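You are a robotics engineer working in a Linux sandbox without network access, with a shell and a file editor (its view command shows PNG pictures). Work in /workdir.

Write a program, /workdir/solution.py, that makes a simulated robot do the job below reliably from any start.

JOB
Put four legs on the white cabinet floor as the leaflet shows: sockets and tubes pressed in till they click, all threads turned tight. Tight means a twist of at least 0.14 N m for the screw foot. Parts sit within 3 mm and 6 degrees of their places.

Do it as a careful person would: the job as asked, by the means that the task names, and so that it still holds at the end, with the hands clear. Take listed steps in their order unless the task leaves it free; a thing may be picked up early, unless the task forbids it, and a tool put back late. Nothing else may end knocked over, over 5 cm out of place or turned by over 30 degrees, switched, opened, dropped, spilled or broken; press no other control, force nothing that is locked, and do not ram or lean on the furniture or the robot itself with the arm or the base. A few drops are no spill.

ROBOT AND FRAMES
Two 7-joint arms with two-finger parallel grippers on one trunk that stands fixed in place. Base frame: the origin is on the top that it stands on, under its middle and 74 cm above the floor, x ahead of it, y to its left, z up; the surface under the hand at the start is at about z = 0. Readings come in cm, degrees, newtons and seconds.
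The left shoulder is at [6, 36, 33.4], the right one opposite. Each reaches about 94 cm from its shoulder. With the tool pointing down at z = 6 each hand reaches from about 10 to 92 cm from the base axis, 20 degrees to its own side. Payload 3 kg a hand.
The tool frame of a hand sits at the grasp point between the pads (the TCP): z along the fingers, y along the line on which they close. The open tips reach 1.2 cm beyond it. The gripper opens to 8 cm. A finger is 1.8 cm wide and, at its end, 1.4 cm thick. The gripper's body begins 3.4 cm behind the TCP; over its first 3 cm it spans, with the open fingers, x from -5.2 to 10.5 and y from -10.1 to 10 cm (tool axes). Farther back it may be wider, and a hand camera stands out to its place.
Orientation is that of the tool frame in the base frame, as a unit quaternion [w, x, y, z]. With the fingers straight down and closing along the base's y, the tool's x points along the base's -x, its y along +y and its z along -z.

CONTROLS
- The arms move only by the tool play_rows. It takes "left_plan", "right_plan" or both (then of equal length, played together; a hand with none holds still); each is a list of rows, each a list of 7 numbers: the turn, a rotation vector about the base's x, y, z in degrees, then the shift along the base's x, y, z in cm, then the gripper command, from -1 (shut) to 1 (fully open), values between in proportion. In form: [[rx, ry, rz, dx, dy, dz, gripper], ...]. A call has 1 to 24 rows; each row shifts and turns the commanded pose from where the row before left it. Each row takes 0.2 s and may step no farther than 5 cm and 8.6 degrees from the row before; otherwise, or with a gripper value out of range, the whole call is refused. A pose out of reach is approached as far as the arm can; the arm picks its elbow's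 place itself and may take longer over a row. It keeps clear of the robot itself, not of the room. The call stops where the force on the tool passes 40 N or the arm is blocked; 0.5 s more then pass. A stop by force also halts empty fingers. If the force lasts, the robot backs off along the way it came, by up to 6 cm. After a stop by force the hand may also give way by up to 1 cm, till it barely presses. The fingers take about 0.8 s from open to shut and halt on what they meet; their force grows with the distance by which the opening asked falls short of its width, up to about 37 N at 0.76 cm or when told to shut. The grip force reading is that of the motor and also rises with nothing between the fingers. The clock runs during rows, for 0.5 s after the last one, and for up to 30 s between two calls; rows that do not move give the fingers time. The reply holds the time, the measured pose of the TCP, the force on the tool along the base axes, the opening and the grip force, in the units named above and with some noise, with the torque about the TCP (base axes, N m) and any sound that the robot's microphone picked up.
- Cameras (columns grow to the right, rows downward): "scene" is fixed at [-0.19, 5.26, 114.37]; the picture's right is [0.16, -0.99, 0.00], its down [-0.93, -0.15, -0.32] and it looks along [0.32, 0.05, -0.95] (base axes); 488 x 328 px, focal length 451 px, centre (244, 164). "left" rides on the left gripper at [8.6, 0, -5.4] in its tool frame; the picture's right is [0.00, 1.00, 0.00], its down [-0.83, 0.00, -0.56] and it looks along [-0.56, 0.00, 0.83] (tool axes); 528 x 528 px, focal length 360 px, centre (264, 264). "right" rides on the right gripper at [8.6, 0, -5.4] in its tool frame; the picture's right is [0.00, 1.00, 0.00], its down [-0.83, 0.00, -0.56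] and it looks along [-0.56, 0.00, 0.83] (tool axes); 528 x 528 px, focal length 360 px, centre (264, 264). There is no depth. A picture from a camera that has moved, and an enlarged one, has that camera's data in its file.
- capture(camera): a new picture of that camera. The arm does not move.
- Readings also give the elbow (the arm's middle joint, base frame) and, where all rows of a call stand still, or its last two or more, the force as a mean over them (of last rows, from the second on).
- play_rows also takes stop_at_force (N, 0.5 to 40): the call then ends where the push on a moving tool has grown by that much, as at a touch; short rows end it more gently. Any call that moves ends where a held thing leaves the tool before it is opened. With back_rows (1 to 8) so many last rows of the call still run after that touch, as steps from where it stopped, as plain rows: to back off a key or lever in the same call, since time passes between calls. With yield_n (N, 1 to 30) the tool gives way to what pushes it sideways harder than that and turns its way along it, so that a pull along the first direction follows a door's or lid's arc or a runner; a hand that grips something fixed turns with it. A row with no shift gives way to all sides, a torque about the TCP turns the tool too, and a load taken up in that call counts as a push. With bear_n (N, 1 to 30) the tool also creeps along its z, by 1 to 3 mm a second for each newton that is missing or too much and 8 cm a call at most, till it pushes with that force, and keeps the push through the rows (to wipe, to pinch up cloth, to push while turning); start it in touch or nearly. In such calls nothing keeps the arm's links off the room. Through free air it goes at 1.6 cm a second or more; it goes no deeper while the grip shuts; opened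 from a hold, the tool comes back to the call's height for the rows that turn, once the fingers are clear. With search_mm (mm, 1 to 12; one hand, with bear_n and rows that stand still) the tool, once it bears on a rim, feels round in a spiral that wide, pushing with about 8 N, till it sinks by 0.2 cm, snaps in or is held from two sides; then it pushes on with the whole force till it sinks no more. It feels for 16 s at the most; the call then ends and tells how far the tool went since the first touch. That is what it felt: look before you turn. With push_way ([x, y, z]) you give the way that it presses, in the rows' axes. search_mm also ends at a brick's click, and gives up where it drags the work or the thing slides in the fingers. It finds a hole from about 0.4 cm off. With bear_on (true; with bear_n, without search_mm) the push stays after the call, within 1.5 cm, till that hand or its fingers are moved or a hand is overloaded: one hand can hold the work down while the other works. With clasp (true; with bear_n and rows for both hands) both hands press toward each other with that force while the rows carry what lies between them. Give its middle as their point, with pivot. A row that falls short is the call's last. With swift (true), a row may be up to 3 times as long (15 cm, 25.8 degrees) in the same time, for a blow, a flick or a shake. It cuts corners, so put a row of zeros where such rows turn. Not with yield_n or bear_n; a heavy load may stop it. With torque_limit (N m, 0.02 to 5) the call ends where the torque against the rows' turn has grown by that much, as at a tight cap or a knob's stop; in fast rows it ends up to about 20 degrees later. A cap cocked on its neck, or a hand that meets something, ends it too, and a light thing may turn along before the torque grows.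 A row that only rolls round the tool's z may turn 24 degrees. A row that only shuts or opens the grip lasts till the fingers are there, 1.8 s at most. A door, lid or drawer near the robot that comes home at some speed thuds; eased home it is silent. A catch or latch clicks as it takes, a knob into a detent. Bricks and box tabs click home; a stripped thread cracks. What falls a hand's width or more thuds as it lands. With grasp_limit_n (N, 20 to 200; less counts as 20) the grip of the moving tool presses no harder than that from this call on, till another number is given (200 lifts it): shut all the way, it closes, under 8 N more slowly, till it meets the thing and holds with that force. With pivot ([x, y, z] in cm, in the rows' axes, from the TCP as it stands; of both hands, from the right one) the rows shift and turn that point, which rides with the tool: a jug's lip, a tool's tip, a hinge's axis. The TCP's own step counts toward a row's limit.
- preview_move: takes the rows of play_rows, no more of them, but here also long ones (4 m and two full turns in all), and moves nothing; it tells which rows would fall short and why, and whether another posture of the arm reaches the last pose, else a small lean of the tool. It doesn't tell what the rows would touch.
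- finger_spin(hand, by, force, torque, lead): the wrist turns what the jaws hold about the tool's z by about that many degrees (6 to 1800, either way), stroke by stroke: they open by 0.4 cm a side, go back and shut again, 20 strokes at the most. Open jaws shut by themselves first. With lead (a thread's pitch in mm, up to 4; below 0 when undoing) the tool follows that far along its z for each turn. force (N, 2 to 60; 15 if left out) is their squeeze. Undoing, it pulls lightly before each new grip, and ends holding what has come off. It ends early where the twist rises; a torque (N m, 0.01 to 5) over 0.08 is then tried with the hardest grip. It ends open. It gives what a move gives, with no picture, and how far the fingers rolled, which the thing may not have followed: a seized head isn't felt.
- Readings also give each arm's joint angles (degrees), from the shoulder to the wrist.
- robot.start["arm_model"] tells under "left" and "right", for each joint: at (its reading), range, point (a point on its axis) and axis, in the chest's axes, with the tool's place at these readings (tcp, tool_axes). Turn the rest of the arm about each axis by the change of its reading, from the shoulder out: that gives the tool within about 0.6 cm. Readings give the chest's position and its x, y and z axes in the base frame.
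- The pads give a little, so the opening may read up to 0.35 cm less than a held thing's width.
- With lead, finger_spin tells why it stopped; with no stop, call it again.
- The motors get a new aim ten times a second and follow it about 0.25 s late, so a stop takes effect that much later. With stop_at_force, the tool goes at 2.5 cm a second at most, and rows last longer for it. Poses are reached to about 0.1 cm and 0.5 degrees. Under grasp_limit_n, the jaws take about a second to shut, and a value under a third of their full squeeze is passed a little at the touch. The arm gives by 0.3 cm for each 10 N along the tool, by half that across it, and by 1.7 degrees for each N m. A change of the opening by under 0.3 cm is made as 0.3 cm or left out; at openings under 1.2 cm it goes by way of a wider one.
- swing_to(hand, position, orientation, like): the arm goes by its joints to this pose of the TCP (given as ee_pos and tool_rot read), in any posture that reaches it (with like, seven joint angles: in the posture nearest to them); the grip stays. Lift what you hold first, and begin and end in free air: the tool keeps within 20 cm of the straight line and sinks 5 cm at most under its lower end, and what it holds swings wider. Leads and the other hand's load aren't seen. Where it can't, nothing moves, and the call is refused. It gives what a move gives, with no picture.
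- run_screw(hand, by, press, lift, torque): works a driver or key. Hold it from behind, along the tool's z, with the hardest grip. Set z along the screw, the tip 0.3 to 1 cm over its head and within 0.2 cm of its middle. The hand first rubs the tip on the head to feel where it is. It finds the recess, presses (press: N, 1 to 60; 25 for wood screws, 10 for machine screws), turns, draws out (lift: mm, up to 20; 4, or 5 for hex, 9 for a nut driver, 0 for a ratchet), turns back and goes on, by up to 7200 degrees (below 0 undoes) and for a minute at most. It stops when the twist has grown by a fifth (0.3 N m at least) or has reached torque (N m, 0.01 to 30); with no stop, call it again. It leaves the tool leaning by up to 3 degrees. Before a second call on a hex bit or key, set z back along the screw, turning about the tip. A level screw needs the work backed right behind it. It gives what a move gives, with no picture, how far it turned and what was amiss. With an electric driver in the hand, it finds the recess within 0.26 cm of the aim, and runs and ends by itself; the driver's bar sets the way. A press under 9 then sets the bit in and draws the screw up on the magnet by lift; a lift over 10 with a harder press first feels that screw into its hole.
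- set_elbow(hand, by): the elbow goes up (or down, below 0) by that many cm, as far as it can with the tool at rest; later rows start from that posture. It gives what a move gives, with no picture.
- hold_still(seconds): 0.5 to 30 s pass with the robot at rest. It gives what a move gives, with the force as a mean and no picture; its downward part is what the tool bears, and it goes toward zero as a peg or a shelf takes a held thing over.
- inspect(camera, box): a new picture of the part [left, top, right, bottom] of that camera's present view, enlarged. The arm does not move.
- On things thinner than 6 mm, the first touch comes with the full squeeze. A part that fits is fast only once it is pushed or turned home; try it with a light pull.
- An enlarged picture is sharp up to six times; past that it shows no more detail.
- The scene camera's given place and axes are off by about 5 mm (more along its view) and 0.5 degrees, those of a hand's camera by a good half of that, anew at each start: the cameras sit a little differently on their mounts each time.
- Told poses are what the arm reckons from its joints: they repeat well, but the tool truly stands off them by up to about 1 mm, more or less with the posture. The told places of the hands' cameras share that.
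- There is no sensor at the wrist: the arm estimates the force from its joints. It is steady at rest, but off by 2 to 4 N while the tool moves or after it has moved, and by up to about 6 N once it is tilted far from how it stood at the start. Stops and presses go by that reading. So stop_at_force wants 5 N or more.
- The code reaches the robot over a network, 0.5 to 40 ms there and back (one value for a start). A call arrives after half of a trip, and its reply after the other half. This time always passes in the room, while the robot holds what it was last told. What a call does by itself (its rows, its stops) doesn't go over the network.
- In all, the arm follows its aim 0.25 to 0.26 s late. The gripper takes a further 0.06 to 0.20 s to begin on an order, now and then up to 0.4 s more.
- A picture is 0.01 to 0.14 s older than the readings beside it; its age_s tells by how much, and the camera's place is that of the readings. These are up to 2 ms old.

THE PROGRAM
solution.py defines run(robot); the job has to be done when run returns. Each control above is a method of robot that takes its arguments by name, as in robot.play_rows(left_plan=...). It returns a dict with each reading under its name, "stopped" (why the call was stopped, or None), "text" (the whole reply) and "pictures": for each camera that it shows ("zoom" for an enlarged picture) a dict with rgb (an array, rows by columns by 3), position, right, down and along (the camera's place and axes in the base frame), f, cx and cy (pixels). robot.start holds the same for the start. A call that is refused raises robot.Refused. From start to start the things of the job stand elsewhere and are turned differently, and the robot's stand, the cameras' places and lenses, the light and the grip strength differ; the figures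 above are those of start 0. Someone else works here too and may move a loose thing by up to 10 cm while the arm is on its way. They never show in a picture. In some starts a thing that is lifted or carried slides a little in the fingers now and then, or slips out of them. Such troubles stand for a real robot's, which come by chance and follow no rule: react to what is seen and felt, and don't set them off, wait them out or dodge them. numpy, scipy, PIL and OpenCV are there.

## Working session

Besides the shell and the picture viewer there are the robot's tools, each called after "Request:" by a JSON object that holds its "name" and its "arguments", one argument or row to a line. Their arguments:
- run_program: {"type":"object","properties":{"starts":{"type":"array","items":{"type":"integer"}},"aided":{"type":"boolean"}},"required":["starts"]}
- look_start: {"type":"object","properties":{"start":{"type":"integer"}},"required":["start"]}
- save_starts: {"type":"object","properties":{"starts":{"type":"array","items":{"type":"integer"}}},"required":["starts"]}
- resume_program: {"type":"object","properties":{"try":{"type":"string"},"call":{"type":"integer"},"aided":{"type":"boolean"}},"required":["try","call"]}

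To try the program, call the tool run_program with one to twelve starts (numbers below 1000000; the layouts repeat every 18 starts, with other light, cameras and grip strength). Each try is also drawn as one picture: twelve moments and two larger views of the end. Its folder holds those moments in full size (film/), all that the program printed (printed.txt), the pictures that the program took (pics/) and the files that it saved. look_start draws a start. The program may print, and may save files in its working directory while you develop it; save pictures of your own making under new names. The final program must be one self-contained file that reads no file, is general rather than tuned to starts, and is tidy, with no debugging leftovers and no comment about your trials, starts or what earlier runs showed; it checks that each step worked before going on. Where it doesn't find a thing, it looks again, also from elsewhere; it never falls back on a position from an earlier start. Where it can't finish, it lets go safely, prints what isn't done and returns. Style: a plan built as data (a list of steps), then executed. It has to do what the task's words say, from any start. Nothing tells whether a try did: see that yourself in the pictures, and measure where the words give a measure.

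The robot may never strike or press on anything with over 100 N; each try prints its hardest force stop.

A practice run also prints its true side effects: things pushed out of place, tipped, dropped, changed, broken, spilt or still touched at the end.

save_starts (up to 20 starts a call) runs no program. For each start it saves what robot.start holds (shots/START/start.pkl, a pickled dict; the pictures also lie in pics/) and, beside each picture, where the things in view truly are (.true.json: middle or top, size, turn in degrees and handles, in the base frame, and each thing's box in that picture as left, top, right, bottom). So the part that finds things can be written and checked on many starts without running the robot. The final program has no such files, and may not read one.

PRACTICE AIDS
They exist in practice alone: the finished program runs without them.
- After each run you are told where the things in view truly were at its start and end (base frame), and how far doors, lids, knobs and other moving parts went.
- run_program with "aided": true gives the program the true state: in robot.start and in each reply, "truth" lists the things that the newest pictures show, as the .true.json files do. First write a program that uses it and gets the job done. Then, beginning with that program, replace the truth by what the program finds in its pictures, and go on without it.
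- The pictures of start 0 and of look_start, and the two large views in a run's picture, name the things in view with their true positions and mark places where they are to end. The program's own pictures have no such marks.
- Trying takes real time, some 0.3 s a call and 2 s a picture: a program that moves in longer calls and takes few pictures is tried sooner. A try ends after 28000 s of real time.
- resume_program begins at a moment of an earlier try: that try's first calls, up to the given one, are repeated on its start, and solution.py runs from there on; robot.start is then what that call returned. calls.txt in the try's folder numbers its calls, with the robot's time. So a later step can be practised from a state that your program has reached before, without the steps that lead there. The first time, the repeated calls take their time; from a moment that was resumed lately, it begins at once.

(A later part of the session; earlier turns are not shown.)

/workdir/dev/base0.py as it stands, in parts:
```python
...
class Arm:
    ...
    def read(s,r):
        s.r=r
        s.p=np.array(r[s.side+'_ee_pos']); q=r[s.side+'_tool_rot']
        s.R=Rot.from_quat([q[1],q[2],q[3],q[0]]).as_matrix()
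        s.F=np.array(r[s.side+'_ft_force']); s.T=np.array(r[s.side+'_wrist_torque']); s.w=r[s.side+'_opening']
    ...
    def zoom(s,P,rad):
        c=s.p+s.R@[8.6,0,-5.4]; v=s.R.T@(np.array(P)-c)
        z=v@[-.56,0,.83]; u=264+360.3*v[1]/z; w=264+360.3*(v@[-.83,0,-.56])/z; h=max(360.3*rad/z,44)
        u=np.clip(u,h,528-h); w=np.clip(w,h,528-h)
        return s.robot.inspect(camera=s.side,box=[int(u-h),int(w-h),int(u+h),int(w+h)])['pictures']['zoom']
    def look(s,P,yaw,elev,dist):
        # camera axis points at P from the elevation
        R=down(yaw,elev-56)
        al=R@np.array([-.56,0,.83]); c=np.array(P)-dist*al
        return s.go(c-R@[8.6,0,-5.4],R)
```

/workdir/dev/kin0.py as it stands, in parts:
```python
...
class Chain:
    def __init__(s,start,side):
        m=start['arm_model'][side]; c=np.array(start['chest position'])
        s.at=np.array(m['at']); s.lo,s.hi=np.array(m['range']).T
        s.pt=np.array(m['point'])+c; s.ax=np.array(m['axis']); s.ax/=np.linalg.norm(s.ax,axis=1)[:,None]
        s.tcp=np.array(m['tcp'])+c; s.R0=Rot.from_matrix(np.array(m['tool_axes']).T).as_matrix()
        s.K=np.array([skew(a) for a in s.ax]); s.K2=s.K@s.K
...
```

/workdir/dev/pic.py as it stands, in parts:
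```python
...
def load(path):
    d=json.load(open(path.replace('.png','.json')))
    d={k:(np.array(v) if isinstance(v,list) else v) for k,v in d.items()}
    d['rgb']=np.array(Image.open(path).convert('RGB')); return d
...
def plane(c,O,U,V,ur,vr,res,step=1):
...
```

Request:
{"name": "run_program", "arguments": {
  "starts": [0]
}}

```text
start 0: the program ran to its end; ended at 24 s after 19 calls; force stops 0; side effects: none; picture: runs/010_start0/film.png
truly, at the start (base frame, cm): leg socket middle [28.0, 36.5, 3.8], turned -90.0 degrees; leg socket middle [30.6, 54.7, 3.6], turned -80.0 degrees; leg socket middle [28.0, -12.5, 3.8], turned -90.0 degrees; leg socket middle [21.6, -31.5, 2.8], turned -142.0 degrees; leg tube middle [39.7, 41.2, 3.2], turned -91.0 degrees; leg tube middle [49.4, 52.1, 3.2], turned -163.0 degrees; leg tube middle [35.3, -8.2, 3.2], turned 72.0 degrees; leg tube middle [38.0, -30.7, 3.2], turned 117.0 degrees; screw foot middle [46.7, 36.5, 3.8], turned -90.0 degrees; screw foot middle [50.4, 44.5, 3.8], turned -137.0 degrees; screw foot middle [49.9, -8.6, 3.8], turned 95.0 degrees; screw foot middle [47.2, -27.0, 3.8], turned 122.0 degrees; leg leaflet middle [65.4, 14.8, 13.3], turned -90.0 degrees; cabinet floor middle [33.7, 12.0, 2.4], turned -90.0 degrees; leg kit board middle [35.5, 12.0, 1.8], turned -90.0 degrees
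truly, at the end (base frame, cm): leg socket middle [28.0, 36.5, 3.8], turned -90.0 degrees; leg socket middle [30.6, 54.7, 3.6], turned -80.0 degrees; leg socket middle [28.0, -12.5, 3.8], turned -90.0 degrees; leg socket middle [21.6, -31.5, 2.8], turned -142.0 degrees; leg tube middle [39.7, 41.2, 3.2], turned -91.0 degrees; leg tube middle [49.4, 52.1, 3.2], turned -163.0 degrees; leg tube middle [35.3, -8.2, 3.2], turned 72.0 degrees; leg tube middle [38.0, -30.7, 3.2], turned 117.0 degrees; screw foot middle [46.7, 36.5, 3.8], turned -90.0 degrees; screw foot middle [50.4, 44.5, 3.8], turned -137.0 degrees; screw foot middle [49.9, -8.6, 3.8], turned 95.0 degrees; screw foot middle [47.2, -27.0, 3.8], turned 122.0 degrees; leg leaflet middle [65.4, 14.8, 13.3], turned -90.0 degrees; cabinet floor middle [33.7, 12.0, 2.4], turned -90.0 degrees; leg kit board middle [35.5, 12.0, 1.8], turned -90.0 degrees
0.1  1. ] T [0.09 0.12 0.08] w 7.99 gf 0.1 q [13.1, -24.8, -4.2, 149.1, -2.1, 55.7, 10.4] t 2.3
 left p [44.98 30.02 30.01] R [0. 0. 0.] F [ 2.1 -0.1  1. ] T [0.09 0.12 0.08] w 7.99 gf 0.1 q [13.1, -24.8, -4.2, 149.1, -2.1, 55.7, 10.4] t 2.3
swing [  17.2  -21.1    0.7  146.1   68.7   58.2 -113.4] None real 3.5
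 right p [ 44.96 -10.81  36.11] R [ 43.9  -43.5   81.75] F [-2.1  3.7 -0.8] T [-0.22 -0.03 -0.25] w 7.99 gf 0.1 q [17.4, -21.1, 0.4, 146.1, 68.6, 58.3, -113.0] t 6.6
swing [ 16.5 -28.2  -0.4 135.7  59.6  67.2 -96.3] None real 1.2
 right p [ 44.99 -10.77  49.11] R [ 43.69 -43.82  82.24] F [-0.8  2.1 -2.4] T [-0.08  0.09 -0.15] w 7.99 gf 0.0 q [16.1, -28.1, -0.2, 135.6, 59.7, 67.4, -96.5] t 8.0
swing [ 8.900e+00 -2.470e+01 -1.000e-01  1.491e+02 -1.000e-01  5.570e+01
 -8.120e+01] None real 2.4
 left p [44.99 30.   29.98] R [ -0.13   0.13 -90.32] F [0.7 0.  1.5] T [-0.03 -0.01 -0.05] w 7.99 gf 0.1 q [10.2, -24.6, -1.4, 149.0, -0.7, 55.8, -81.0] t 10.9
 left p [44.99 30.   29.98] R [ -0.13   0.13 -90.32] F [0.7 0.  1.5] T [-0.03 -0.01 -0.05] w 7.99 gf 0.1 q [10.2, -24.6, -1.4, 149.0, -0.7, 55.8, -81.0] t 10.9
swing [ 1.810e+01 -2.110e+01 -1.000e-01  1.462e+02  6.840e+01  5.790e+01
 -1.133e+02] None real 1.0
 right p [ 44.96 -10.73  36.07] R [ 43.85 -43.99  82.44] F [-1.2  2.   1.1] T [-0.17 -0.1  -0.04] w 7.99 gf 0.0 q [18.5, -21.0, -0.5, 146.2, 68.6, 58.0, -113.8] t 12.1
swing [ 17.5 -28.2  -1.2 135.7  59.2  66.8 -96.1] None real 1.2
 right p [ 44.98 -10.78  49.11] R [ 43.55 -43.55  82.23] F [-1.7  2.  -0.2] T [-0.11 -0.09 -0.27] w 7.99 gf 0.1 q [17.0, -28.2, -0.9, 135.6, 59.3, 67.1, -96.2] t 13.5
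swing [  0.4 -25.    8.1 149.    4.1  55.8  95.4] None real 4.2
 left p [45.01 30.01 29.98] R [ 0.25 -0.13 90.  ] F [0.4 0.4 0.2] T [-0.08 -0.14  0.03] w 7.99 gf 0.1 q [-1.0, -24.9, 9.6, 149.0, 4.6, 55.9, 95.1] t 18.5
 left p [45.01 30.01 29.98] R [ 0.25 -0.13 90.  ] F [0.4 0.4 0.2] T [-0.08 -0.14  0.03] w 7.99 gf 0.1 q [-1.0, -24.9, 9.6, 149.0, 4.6, 55.9, 95.1] t 18.5
swing [  17.2  -21.1    0.7  146.1   68.7   58.2 -113.4] None real 1.1
 right p [ 45.02 -10.72  36.05] R [ 43.55 -44.07  81.97] F [-1.9  1.4  2.2] T [-0.32 -0.24 -0.22] w 7.99 gf 0.1 q [19.3, -21.1, -1.2, 146.3, 68.6, 57.3, -113.5] t 19.7
swing [ 18.1 -28.2  -1.7 135.7  59.   66.6 -96. ] None real 1.1
 right p [ 44.99 -10.8   49.14] R [ 43.83 -43.57  82.27] F [-1.   1.2 -1.1] T [-0.07 -0.05 -0.14] w 7.99 gf 0.1 q [17.8, -28.1, -1.6, 135.6, 59.0, 67.0, -96.1] t 21.1
grip 4.0 0.1 [0.5 0.4 0.2] []
```

```bash
cd /workdir; python3 - <<'E'
import sys,glob; sys.path.insert(0,'dev')
from pic import *
F=sorted(glob.glob('runs/010_start0/pics/*zoom.png')); print(F)
O=[45,30,30]
a=plane(load(F[0]),O,[-1,0,0],[0,0,1],(-8,12),(-2,14),0.028)
b=plane(load(F[2]),O,[1,0,0],[0,0,1],(-11,11),(-2,14),0.028)
c=plane(load(F[1]),O,[-1,0,0],[0,0,1],(-12,20),(0,30),0.05,2)
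d=plane(load(F[3]),O,[-1,0,0],[0,0,1],(-16,20),(0,30),0.05,2)
W=np.zeros((1200,1520,3),np.uint8)
W[:a.shape[0],:a.shape[1]]=a; W[:b.shape[0],725:725+b.shape[1]]=b; W[590:590+c.shape[0],:c.shape[1]]=c; W[590:590+d.shape[0],725:725+d.shape[1]]=d
Image.fromarray(W).save('pics/a.png')
E
```

```text
['runs/010_start0/pics/005_zoom.png', 'runs/010_start0/pics/007_zoom.png', 'runs/010_start0/pics/011_zoom.png', 'runs/010_start0/pics/013_zoom.png', 'runs/010_start0/pics/017_zoom.png', 'runs/010_start0/pics/019_zoom.png', 'runs/010_start0/pics/023_zoom.png']
```

View /workdir/pics/a.png

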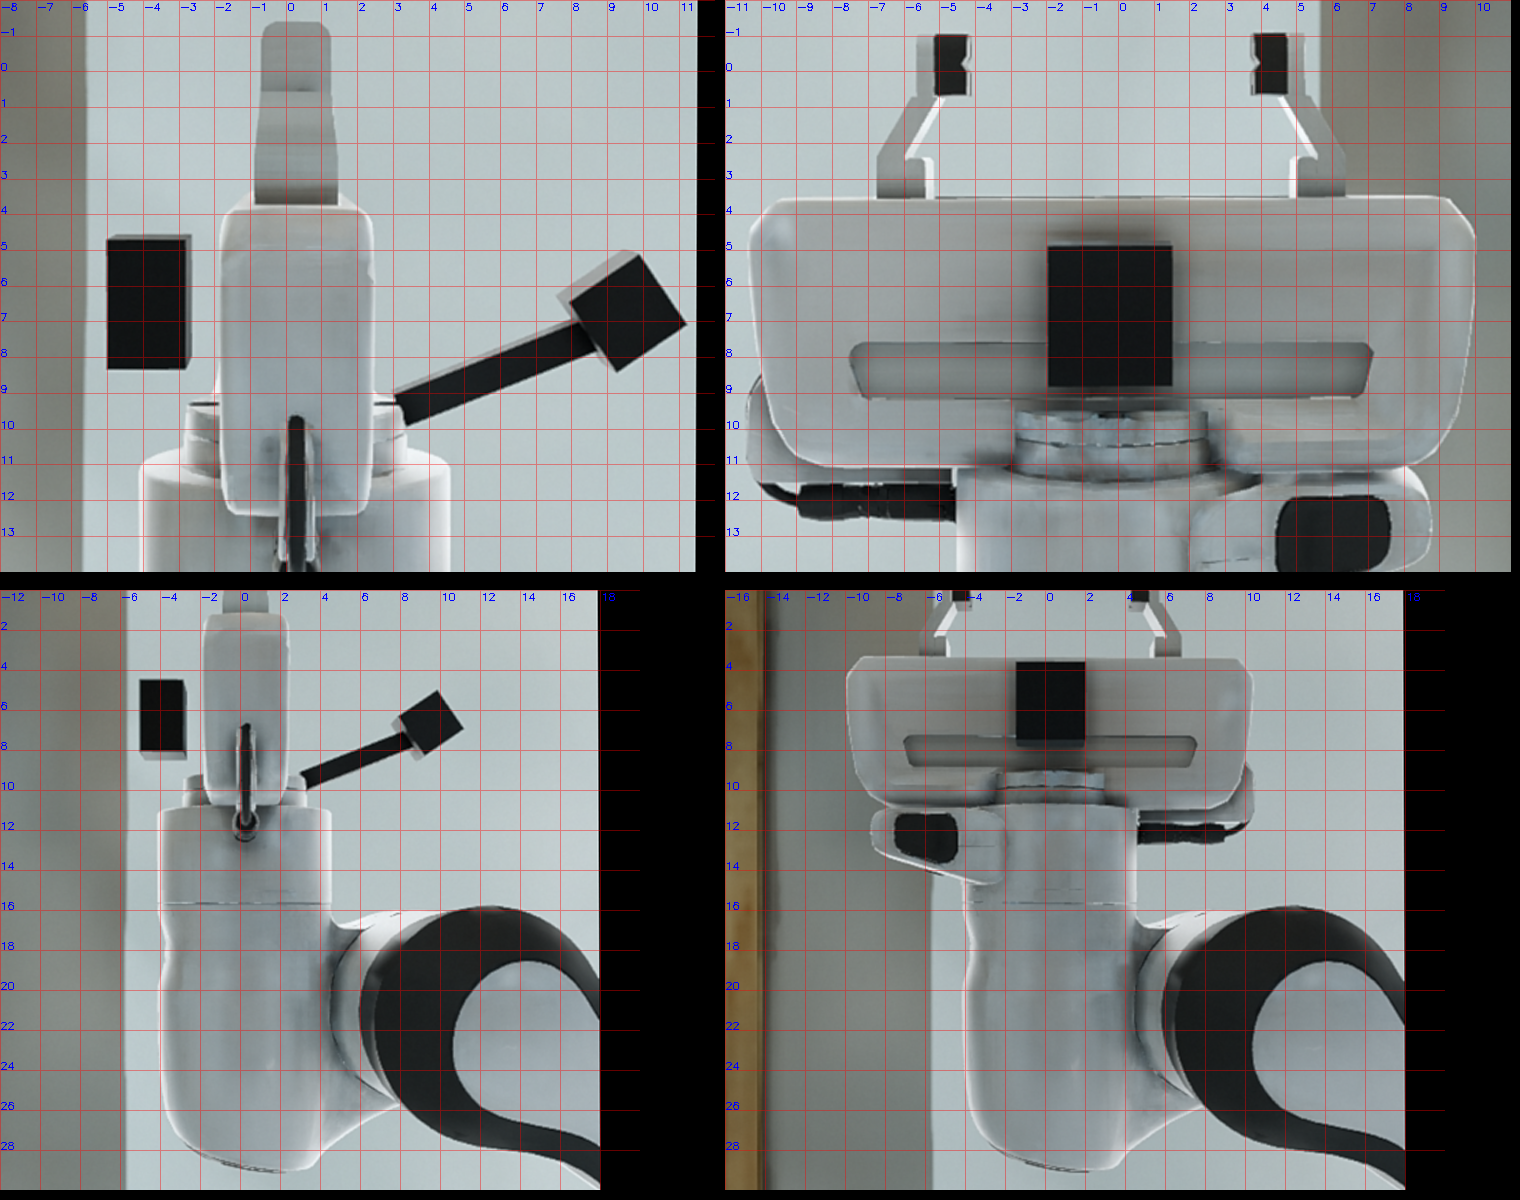

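```bash
cd /workdir; python3 - <<'E'
import sys,glob; sys.path.insert(0,'dev')
from pic import *
r=0.02
c10,s10=np.cos(np.radians(10)),np.sin(np.radians(10))
a=plane(load('runs/007_start0/pics/019_zoom.png'),[40,0,25-2.15],[1,0,0],[0,0,1],(-5,5),(-2,4),r,0.5)
b=plane(load('runs/004_start0/pics/002_zoom.png'),[30.6,54.7,3.0],[c10,s10,0],[-s10,c10,0],(-5,5),(-3,3),r,0.5)
c=plane(load('runs/004_start0/pics/002_zoom.png'),[30.6,54.7,5.65],[c10,s10,0],[-s10,c10,0],(-5,5),(-3,3),r,0.5)
c3,s3=np.cos(np.radians(-3)),np.sin(np.radians(-3))
d=plane(load('runs/004_start0/pics/013_zoom.png'),[39.7,41.2,3.2],[c3,s3,0],[-s3,c3,0],(-5,5),(-3,3),r,0.5)
e=plane(load('runs/004_start0/pics/020_zoom.png'),[50.4,44.5,6.1],[1,0,0],[0,1,0],(-5,5),(-3,3),r,0.5)
f=plane(load('runs/007_start0/pics/031_right.png'),[49.9,-8.6,1.5],[.7,.7,0],[0,0,1],(-5,5),(-.5,5.5),r,0.5)
Image.fromarray(np.vstack([np.hstack([a,b,c]),np.hstack([d,e,f])])).save('pics/a.png')
E
```

```text
(no output)
```

View /workdir/pics/a.png

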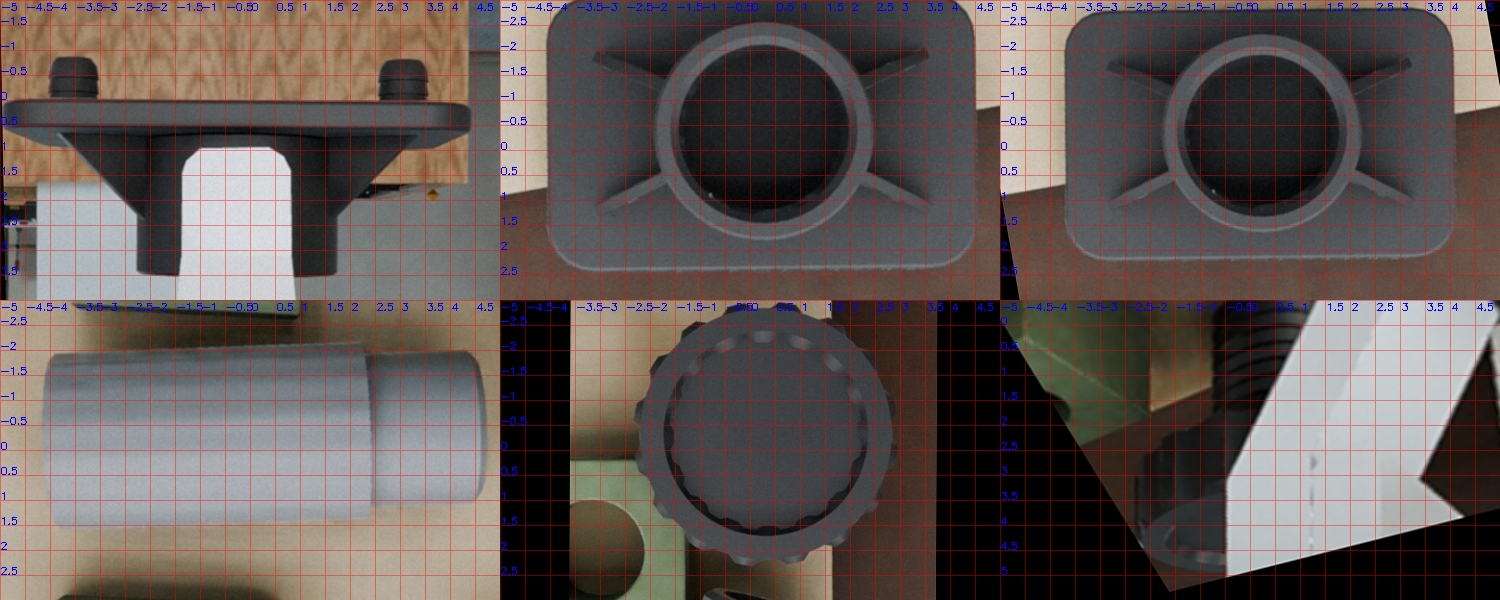

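```bash
mkdir -p /workdir/src; cd /workdir; cat > src/a_geometry.py <<'E'
"""Put four legs (socket, tube, screw foot) on the white cabinet floor.

The hand cameras find the floor by its holes and the loose parts by their outlines. Every
grasp and every path is planned against that picture of the table, and every step is checked
by sight, sound or touch before the next one begins.

Lengths are in cm and angles in degrees. A pose is a 4 x 4 matrix in the base frame.
"""
import itertools
from dataclasses import dataclass, field

import cv2
import numpy as np
from scipy.optimize import least_squares
from scipy.spatial.transform import Rotation


class Setback(Exception):
    """A step did not work out; it may be tried again after a fresh look."""


# --------------------------------------------------------------------------------------------
# Geometry
# --------------------------------------------------------------------------------------------

X, Y, UP = np.eye(3)
TOOL_DOWN = np.diag([-1.0, 1.0, -1.0])


def unit(vectors):
    return vectors / np.maximum(np.linalg.norm(vectors, axis=-1, keepdims=True), 1e-9)


def turn(axis, degrees):
    """Rotation matrices about a unit axis, one for each angle."""
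    angle = np.radians(degrees)[..., None, None]
    cross = np.cross(np.eye(3), axis)
    return np.eye(3) + np.sin(angle) * cross + (1 - np.cos(angle)) * (cross @ cross)


def pose(position=(0, 0, 0), rotation=np.eye(3)):
    position = np.asarray(position, float)
    result = np.zeros(np.broadcast_shapes(position.shape[:-1], rotation.shape[:-2]) + (4, 4))
    result[..., :3, :3], result[..., :3, 3], result[..., 3, 3] = rotation, position, 1
    return result


def nudge(six):
    """The pose given by a shift (cm) and a rotation vector (radians)."""
    return pose(six[:3], Rotation.from_rotvec(six[3:]).as_matrix())


def shifted(poses, shift):
    return pose(poses[..., :3, 3] + shift, poses[..., :3, :3])


def place_points(poses, points):
    return points @ np.swapaxes(poses[..., :3, :3], -1, -2) + poses[..., None, :3, 3]


def difference(start, end):
    """Shift (cm) and rotation vector (degrees) that lead from one pose to another."""
    rotation = end[..., :3, :3] @ np.swapaxes(start[..., :3, :3], -1, -2)
    return (end[..., :3, 3] - start[..., :3, 3],
            Rotation.from_matrix(rotation).as_rotvec(degrees=True))


def angle_between(a, b):
    return np.degrees(np.arccos(np.clip(np.sum(unit(a) * unit(b), axis=-1), -1, 1)))


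def tilt_of(poses):
    return angle_between(poses[..., :3, 2], UP)


def frame_from(first, second):
    """The rotation whose x is the first direction and whose y lies toward the second."""
    x = unit(first)
    z = unit(np.cross(x, second))
    return np.stack(np.broadcast_arrays(x, np.cross(z, x), z), axis=-1)


def tool_rotation(yaw=0.0, pitch=0.0, roll=0.0):
    """Fingers down, then leaning; at a positive pitch the camera's side of the hand is up."""
    return turn(UP, yaw) @ turn(X, roll) @ turn(Y, pitch) @ TOOL_DOWN


class Solid:
    """A box with rounded upright edges; fully rounded, it is a cylinder."""

    def __init__(self, where, half, rounding=0.0):
        self.pose, self.half, self.rounding = where, np.asarray(half, float), rounding
        reach = np.abs(where[:3, :3]) @ self.half
        self.low, self.high = where[:3, 3] - reach, where[:3, 3] + reach

    def moved(self, by):
        return Solid(by @ self.pose, self.half, self.rounding)

    def distance(self, points):
        x, y, z = (np.abs((points - self.pose[:3, 3]) @ self.pose[:3, :3]) - self.half).T
        x, y = x + self.rounding, y + self.rounding
        side = (np.hypot(np.maximum(x, 0), np.maximum(y, 0))
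                + np.minimum(np.maximum(x, y), 0) - self.rounding)
        return (np.hypot(np.maximum(side, 0), np.maximum(z, 0))
                + np.minimum(np.maximum(side, z), 0)).T

    def outline(self, spacing):
        """Points round the cross-section and their outward normals, in the solid's frame."""
        inner = self.half[:2] - self.rounding
        count = max(2, round(self.rounding * np.pi / 2 / spacing))
        corner = (np.arange(count) + 0.5) * 90 / count
        points, normals = [], []
        for quarter, sign in enumerate(([1, 1], [-1, 1], [-1, -1], [1, -1])):
            arc = turn(UP, 90 * quarter + corner)[:, :2, 0]
            if self.rounding:
                points.append(inner * sign + self.rounding * arc)
                normals.append(arc)
            out, along = turn(UP, 90.0 * quarter)[:2, :2].T
            steps = int(np.ceil(2 * inner[1 - quarter % 2] / spacing))
            offsets = ((np.arange(steps) + 0.5) * 2 / max(steps, 1) - 1) * inner[1 - quarter % 2]
            points.append(out * self.half[:2] + offsets[:, None] * along)
            normals.append(np.tile(out, (steps, 1)))
        return [np.pad(np.concatenate(rows), ((0, 0), (0, 1))) for rows in (points, normals)]

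    def rims(self, spacing=0.5):
        """Points round both end faces: enough to span the solid."""
        ring = (self.outline(spacing)[0] if self.rounding else
                np.array([[1, 1, 0], [1, -1, 0], [-1, 1, 0], [-1, -1, 0]]) * self.half)
        return place_points(self.pose, np.concatenate([ring + UP * self.half, ring - UP * self.half]))

    def skin(self, spacing):
        """Points all over the surface of a plain box."""
        steps = [np.linspace(-1, 1, int(np.ceil(2 * h / spacing)) + 1) for h in self.half]
        grid = np.array(list(itertools.product(*steps)))
        return place_points(self.pose, grid[np.abs(grid).max(1) == 1] * self.half)


def box(xs, ys, zs, rounding=0.0):
    spans = np.array([xs, ys, zs], float)
    return Solid(pose(spans.mean(1)), np.abs(spans[:, 1] - spans[:, 0]) / 2, rounding)


def cylinder(radius, zs, x=0.0, y=0.0):
    return box((x - radius, x + radius), (y - radius, y + radius), zs, radius)


def clearance(solids, points, reach=4.0):
    """Distance of each point from the nearest solid, counted up to the reach."""
    flat = points.reshape(-1, 3)
    gaps = np.full(len(flat), float(reach))
    x, y, z = np.ascontiguousarray(flat.T)
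    low, high = flat.min(0) - reach, flat.max(0) + reach
    for solid in solids:
        if (solid.low > high).any() or (solid.high < low).any():
            continue
        (x0, y0, z0), (x1, y1, z1) = solid.low - reach, solid.high + reach
        near = np.flatnonzero((x > x0) & (x < x1) & (y > y0) & (y < y1) & (z > z0) & (z < z1))
        gaps[near] = np.minimum(gaps[near], solid.distance(flat[near]))
    return gaps.reshape(points.shape[:-1])


def ball_gaps(points, centres, radii):
    """Distance of each point from the nearest of some balls."""
    squared = (np.sum(points ** 2, -1)[..., :, None] + np.sum(centres ** 2, -1)[..., None, :]
               - 2 * points @ np.swapaxes(centres, -1, -2))
    return (np.sqrt(np.maximum(squared, 0)) - radii).min(-1)

E
cat > src/c_body.py <<'E'

# --------------------------------------------------------------------------------------------
# The robot's body
# --------------------------------------------------------------------------------------------

TABLE = box((-200, 200), (-200, 200), (-50, 0))
CAMERA_POST = [cylinder(4.8, (0, 10)), box((-16, 2), (-3, 3), (0, 60)),
               box((-16, 12), (-8, 8), (60, 130))]
CAMERA_MOUNT = pose((8.6, 0, -5.4), np.array([Y, unit(np.array([-0.827, 0, -0.562])),
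                                              unit(np.array([-0.562, 0, 0.827]))]).T)
PALM = np.concatenate([
    box((-2.1, 2.1), (-10.1, 10.1), (-11, -3.4)).skin(2.3),
    box((-5.2, -2.9), (-1.7, 1.7), (-8.3, -4.5)).skin(2.0),
    box((-1.5, 1.5), (-1.2, 1.2), (-2.4, 0)).moved(CAMERA_MOUNT).skin(1.6),
    np.linspace((3, 0, -9), (8, 0, -7), 4)])
FINGERTIP = np.array([(x * (0.9 if z < 1.1 else 0.55), y, z) for x in (-1, -0.5, 0, 0.5, 1)
                      for y in (0, 0.7, 1.4) for z in (1.2, 0.85, 0.15, -0.6)])
FINGER_SHANK = np.array([(x, y, z) for x in (-1.1, 0, 1.1) for y, z in (
    (1.8, -1.4), (2.4, -2.4), (2.4, -3.3), (1.1, -1.5), (0.9, -2.4))])
PAD_MIDDLE = 0.3            # how far the pads' middle lies beyond the TCP


def finger_solids(opening):
    return [solid for side in (-1, 1) for solid in (
        box((-0.95, 0.95), side * (opening / 2 + np.array([0, 1.5])), (-0.7, 1.25)),
        box((-1.15, 1.15), side * (opening / 2 + np.array([0.6, 2.0])), (-1.6, -0.6)),
        box((-1.2, 1.2), side * (opening / 2 + np.array([0.9, 2.6])), (-3.5, -1.6)))]


def finger_points(opening):
    """Points on both fingers in the tool frame, for one opening or for many."""
    finger = np.concatenate([FINGERTIP, FINGER_SHANK]) + np.multiply.outer(opening, Y / 2)[..., None, :]
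    return np.concatenate([finger, finger * [1, -1, 1]], axis=-2)


def base_solids(shoulder):
    """The fixed foot of an arm."""
    solids = [cylinder(7.5, (0, 6)), cylinder(6.6, (6, 14)), box((-15.5, 1), (-9.6, 9.6), (0, 1.5)),
              box((-15.5, 0), (-8.4, 8.4), (0, 5)), box((-15.5, 0), (-7.2, 7.2), (0, 11))]
    return [solid.moved(pose(shoulder * [1, 1, 0])) for solid in solids]


class Chain:
    """Kinematics and bulk of one arm."""

    COLUMN, UPPER_ARM, FOREARM, WRIST = slice(0, 8), slice(8, 17), slice(17, 26), slice(26, None)

    def __init__(self, model, chest):
        self.low, self.high = np.array(model['range']).T
        self.axes, self.points = unit(np.array(model['axis'])), np.array(model['point']) + chest
        rotation = Rotation.from_matrix(np.array(model['tool_axes']).T).as_matrix()
        self.tool = pose(np.array(model['tcp']) + chest, rotation)
        self.tool, self.points, axes = self.forward(-np.array(model['at']))
        self.axes = np.round(axes)
        self.shoulder = self.points[1]
        self.side = np.sign(self.shoulder[1])

    def forward(self, joints):
        """The tool's pose, and a point on each joint's axis with that axis."""
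        rotation, shift, points, axes = np.eye(3), np.zeros(joints.shape[:-1] + (3,)), [], []
        for index, (point, axis) in enumerate(zip(self.points, self.axes)):
            points.append(rotation @ point + shift)
            rotation = rotation @ turn(axis, joints[..., index])
            axes.append(rotation @ axis)
            shift = points[-1] - rotation @ point
        return pose(shift, rotation) @ self.tool, np.stack(points, -2), np.stack(axes, -2)

    def margin(self, joints):
        return np.minimum(joints - self.low, self.high - joints)

    def postures(self, tools, step=8.0, least_margin=5.0):
        """Joint angles that reach each tool pose, and the index of the pose that each reaches.

        With the last joint given, the wrist's place fixes the elbow's angle, and the forearm
        has to stand at a right angle to the sixth axis: that leaves four closed-form answers.
        """
        spins = np.arange(self.low[6] + least_margin + 1, self.high[6] - least_margin, step)
        which, last = (grid.ravel() for grid in np.meshgrid(np.arange(len(tools)), spins))
        hand = tools[which] @ np.linalg.inv(self.tool)
        link6 = hand[:, :3, :3] @ turn(self.axes[6], -last)
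        flange = place_points(hand, self.points[6:])[:, 0]
        span = flange + link6 @ (self.points[5] - self.points[6]) - self.shoulder
        upper, lower = self.points[3] - self.shoulder, self.points[5] - self.points[3]
        cosine = ((np.sum(span ** 2, 1) - upper @ upper - lower @ lower)
                  / (2 * np.linalg.norm(upper) * np.linalg.norm(lower)))
        elbow = np.degrees(np.arccos(np.clip(cosine, -1, 1))) + angle_between(upper, lower)
        bend = turn(self.axes[3], elbow)
        rest_span, rest_forearm = upper + bend @ lower, bend @ UP
        sixth = link6 @ self.axes[5]
        frame = frame_from(span, sixth)
        along = np.sum(unit(rest_span) * rest_forearm, 1)
        across = -along * np.sum(sixth * frame[..., 0], 1) / np.sum(sixth * frame[..., 1], 1)
        aside = 1 - along ** 2 - across ** 2
        found = []
        for sign, lean in itertools.product((1, -1), repeat=2):
            local = np.stack([along, across, sign * np.sqrt(np.maximum(aside, 0))], 1)
            forearm = np.einsum('nij,nj->ni', frame, local)
            arm = frame_from(span, forearm) @ np.swapaxes(frame_from(rest_span, rest_forearm), 1, 2)
            wrist = np.swapaxes(arm @ bend, 1, 2) @ link6
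            joints = np.degrees(np.stack([
                np.arctan2(lean * arm[:, 1, 2], lean * arm[:, 0, 2]),
                lean * np.arccos(np.clip(arm[:, 2, 2], -1, 1)),
                np.arctan2(lean * arm[:, 2, 1], -lean * arm[:, 2, 0]), np.zeros(len(arm)),
                np.arctan2(-wrist[:, 0, 1], wrist[:, 1, 1]),
                np.arctan2(-wrist[:, 2, 0], wrist[:, 2, 2]), np.zeros(len(arm))], 1)) * self.axes.sum(1)
            joints[:, 3], joints[:, 6] = elbow, last
            good = (np.abs(cosine) < 1) & (aside > 0) & (self.margin(joints).min(1) > least_margin)
            found.append((joints[good], which[good]))
        return [np.concatenate(column) for column in zip(*found)]

    def jacobian(self, joints):
        tool, points, axes = self.forward(joints)
        levers = np.cross(axes, tool[..., None, :3, 3] - points) / 40
        return tool, np.swapaxes(np.concatenate([levers, axes], -1), -1, -2)

    def follow(self, joints, goals, steps=6):
        """The postures that straight rows lead through, and how far they end from the goals."""
        start = self.forward(joints)[0]
        shift, rotation = difference(start, goals)
        path = []
        for share in np.minimum(np.arange(1, steps + 2) / steps, 1):
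            turned = Rotation.from_rotvec(share * rotation, degrees=True).as_matrix()
            tool, jacobian = self.jacobian(joints)
            to_go = difference(tool, pose(start[:, :3, 3] + share * shift, turned @ start[:, :3, :3]))
            error = np.concatenate([to_go[0] / 40, np.radians(to_go[1])], 1)[..., None]
            flipped = np.swapaxes(jacobian, 1, 2)
            change = flipped @ np.linalg.solve(jacobian @ flipped + 1e-4 * np.eye(6), error)
            joints = joints + np.degrees(change[..., 0])
            path.append(joints)
        return np.stack(path, 1), np.linalg.norm(difference(self.forward(joints)[0], goals)[0], axis=1)

    def balls(self, joints):
        """The tool's pose, and centres and radii of balls that cover the links."""
        tool, points, axes = self.forward(joints)
        shoulder, upper_end, elbow, wrist = (points[..., i, :] for i in (1, 2, 3, 5))
        forearm = axes[..., 4, :] * self.axes[4, 2]
        plate = -self.side * axes[..., 5, :] * self.axes[5, 1]
        tcp, sideways, ahead = (tool[..., :3, i] for i in (3, 1, 2))
        links = [
            (shoulder - 18 * UP, shoulder - 5 * UP, 5.8, 4),
            (shoulder - 7 * axes[..., 1, :], shoulder + 7 * axes[..., 1, :], 6.2, 4),
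            (0.8 * shoulder + 0.2 * upper_end, 0.25 * shoulder + 0.75 * upper_end, 6.3, 5),
            (elbow - 5.5 * axes[..., 3, :], elbow + 5.5 * axes[..., 3, :], 6.2, 4),
            (wrist - 33 * forearm, wrist - 22 * forearm, 6.2, 3),
            (wrist - 19 * forearm + 3 * plate, wrist - 4 * forearm + 8 * plate, 5.0, 6),
            (wrist - plate, wrist + 7.5 * plate, 5.6, 3),
            (tcp - 24.5 * ahead, tcp - 13 * ahead, 4.9, 4),
            (tcp - 12.5 * ahead - 7.5 * sideways, tcp - 12.5 * ahead + 7.5 * sideways, 2.4, 6)]
        centres = np.concatenate([np.linspace(a, b, count, axis=-2) for a, b, _, count in links], -2)
        return tool, centres, np.repeat([link[2] for link in links], [link[3] for link in links])

E
cat > t_kin.py <<'E'
import pickle,time
exec(open('src/a_geometry.py').read()+open('src/c_body.py').read())
s=pickle.load(open('shots/0/start.pkl','rb'))
for side in ('left','right'):
    ch=Chain(s['arm_model'][side],np.array(s['chest position']))
    print(ch.axes.tolist(),np.round(ch.points,2).tolist(),np.round(ch.tool,3).tolist())
    q=np.array(s[side+'_joint angles']); print(np.round(ch.forward(q)[0],3)[:3,3])
    rng=np.random.default_rng(0); Q=rng.uniform(ch.low,ch.high,(500,7)); T=ch.forward(Q)[0]
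    t=time.time(); J,w=ch.postures(T); print(len(J),len(set(w)),time.time()-t)
    d=difference(ch.forward(J)[0],T[w]); print(np.abs(d[0]).max(),np.abs(d[1]).max())
    t=time.time(); p,e=ch.follow(J[:1000],shifted(T[w[:1000]],[0,0,-8])); print(np.median(e),time.time()-t)
    print(ch.balls(J[:5])[1].shape)
print(PALM.shape,finger_points(4.).shape,finger_points(np.array([4.,5])).shape)
E
python3 t_kin.py
```

```text
[[0.0, 0.0, -1.0], [-0.0, 1.0, 0.0], [-0.0, 0.0, -1.0], [-0.0, 1.0, -0.0], [0.0, -0.0, -1.0], [-0.0, 1.0, -0.0], [0.0, -0.0, -1.0]] [[6.02, 35.99, 33.4], [6.02, 35.99, 33.4], [6.02, 35.99, 65.0], [14.27, 35.99, 65.0], [6.01, 35.99, 103.4], [6.01, 35.99, 103.4], [-2.79, 35.99, 114.1]] [[1.0, -0.0, -0.0, -2.783], [0.0, 1.0, 0.0, 35.993], [0.0, -0.0, 1.0, 124.101], [0.0, 0.0, 0.0, 1.0]]
[50.303 44.508 29.907]
12510 487 0.10408306121826172
0.004687852975706619 1.633194566241398e-12
3.6638585904249214e-05 0.03563857078552246
(5, 39, 3)
[[0.0, 0.0, 1.0], [0.0, 1.0, 0.0], [-0.0, 0.0, 1.0], [-0.0, 1.0, 0.0], [-0.0, -0.0, 1.0], [-0.0, 1.0, 0.0], [-0.0, -0.0, 1.0]] [[6.02, -36.01, 33.4], [6.02, -36.01, 33.4], [6.02, -36.01, 65.01], [14.27, -36.01, 65.01], [6.01, -36.01, 103.41], [6.01, -36.01, 103.41], [-2.79, -36.01, 114.1]] [[1.0, -0.0, -0.0, -2.789], [0.0, 1.0, -0.0, -36.007], [0.0, 0.0, 1.0, 124.102], [0.0, 0.0, 0.0, 1.0]]
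[59.897 -1.155 33.457]
12507 487 0.06778883934020996
0.0056448773617603365 1.1210021381193478e-12
3.660514990526759e-05 0.034691572189331055
(5, 39, 3)
(182, 3) (150, 3) (2, 150, 3)
```

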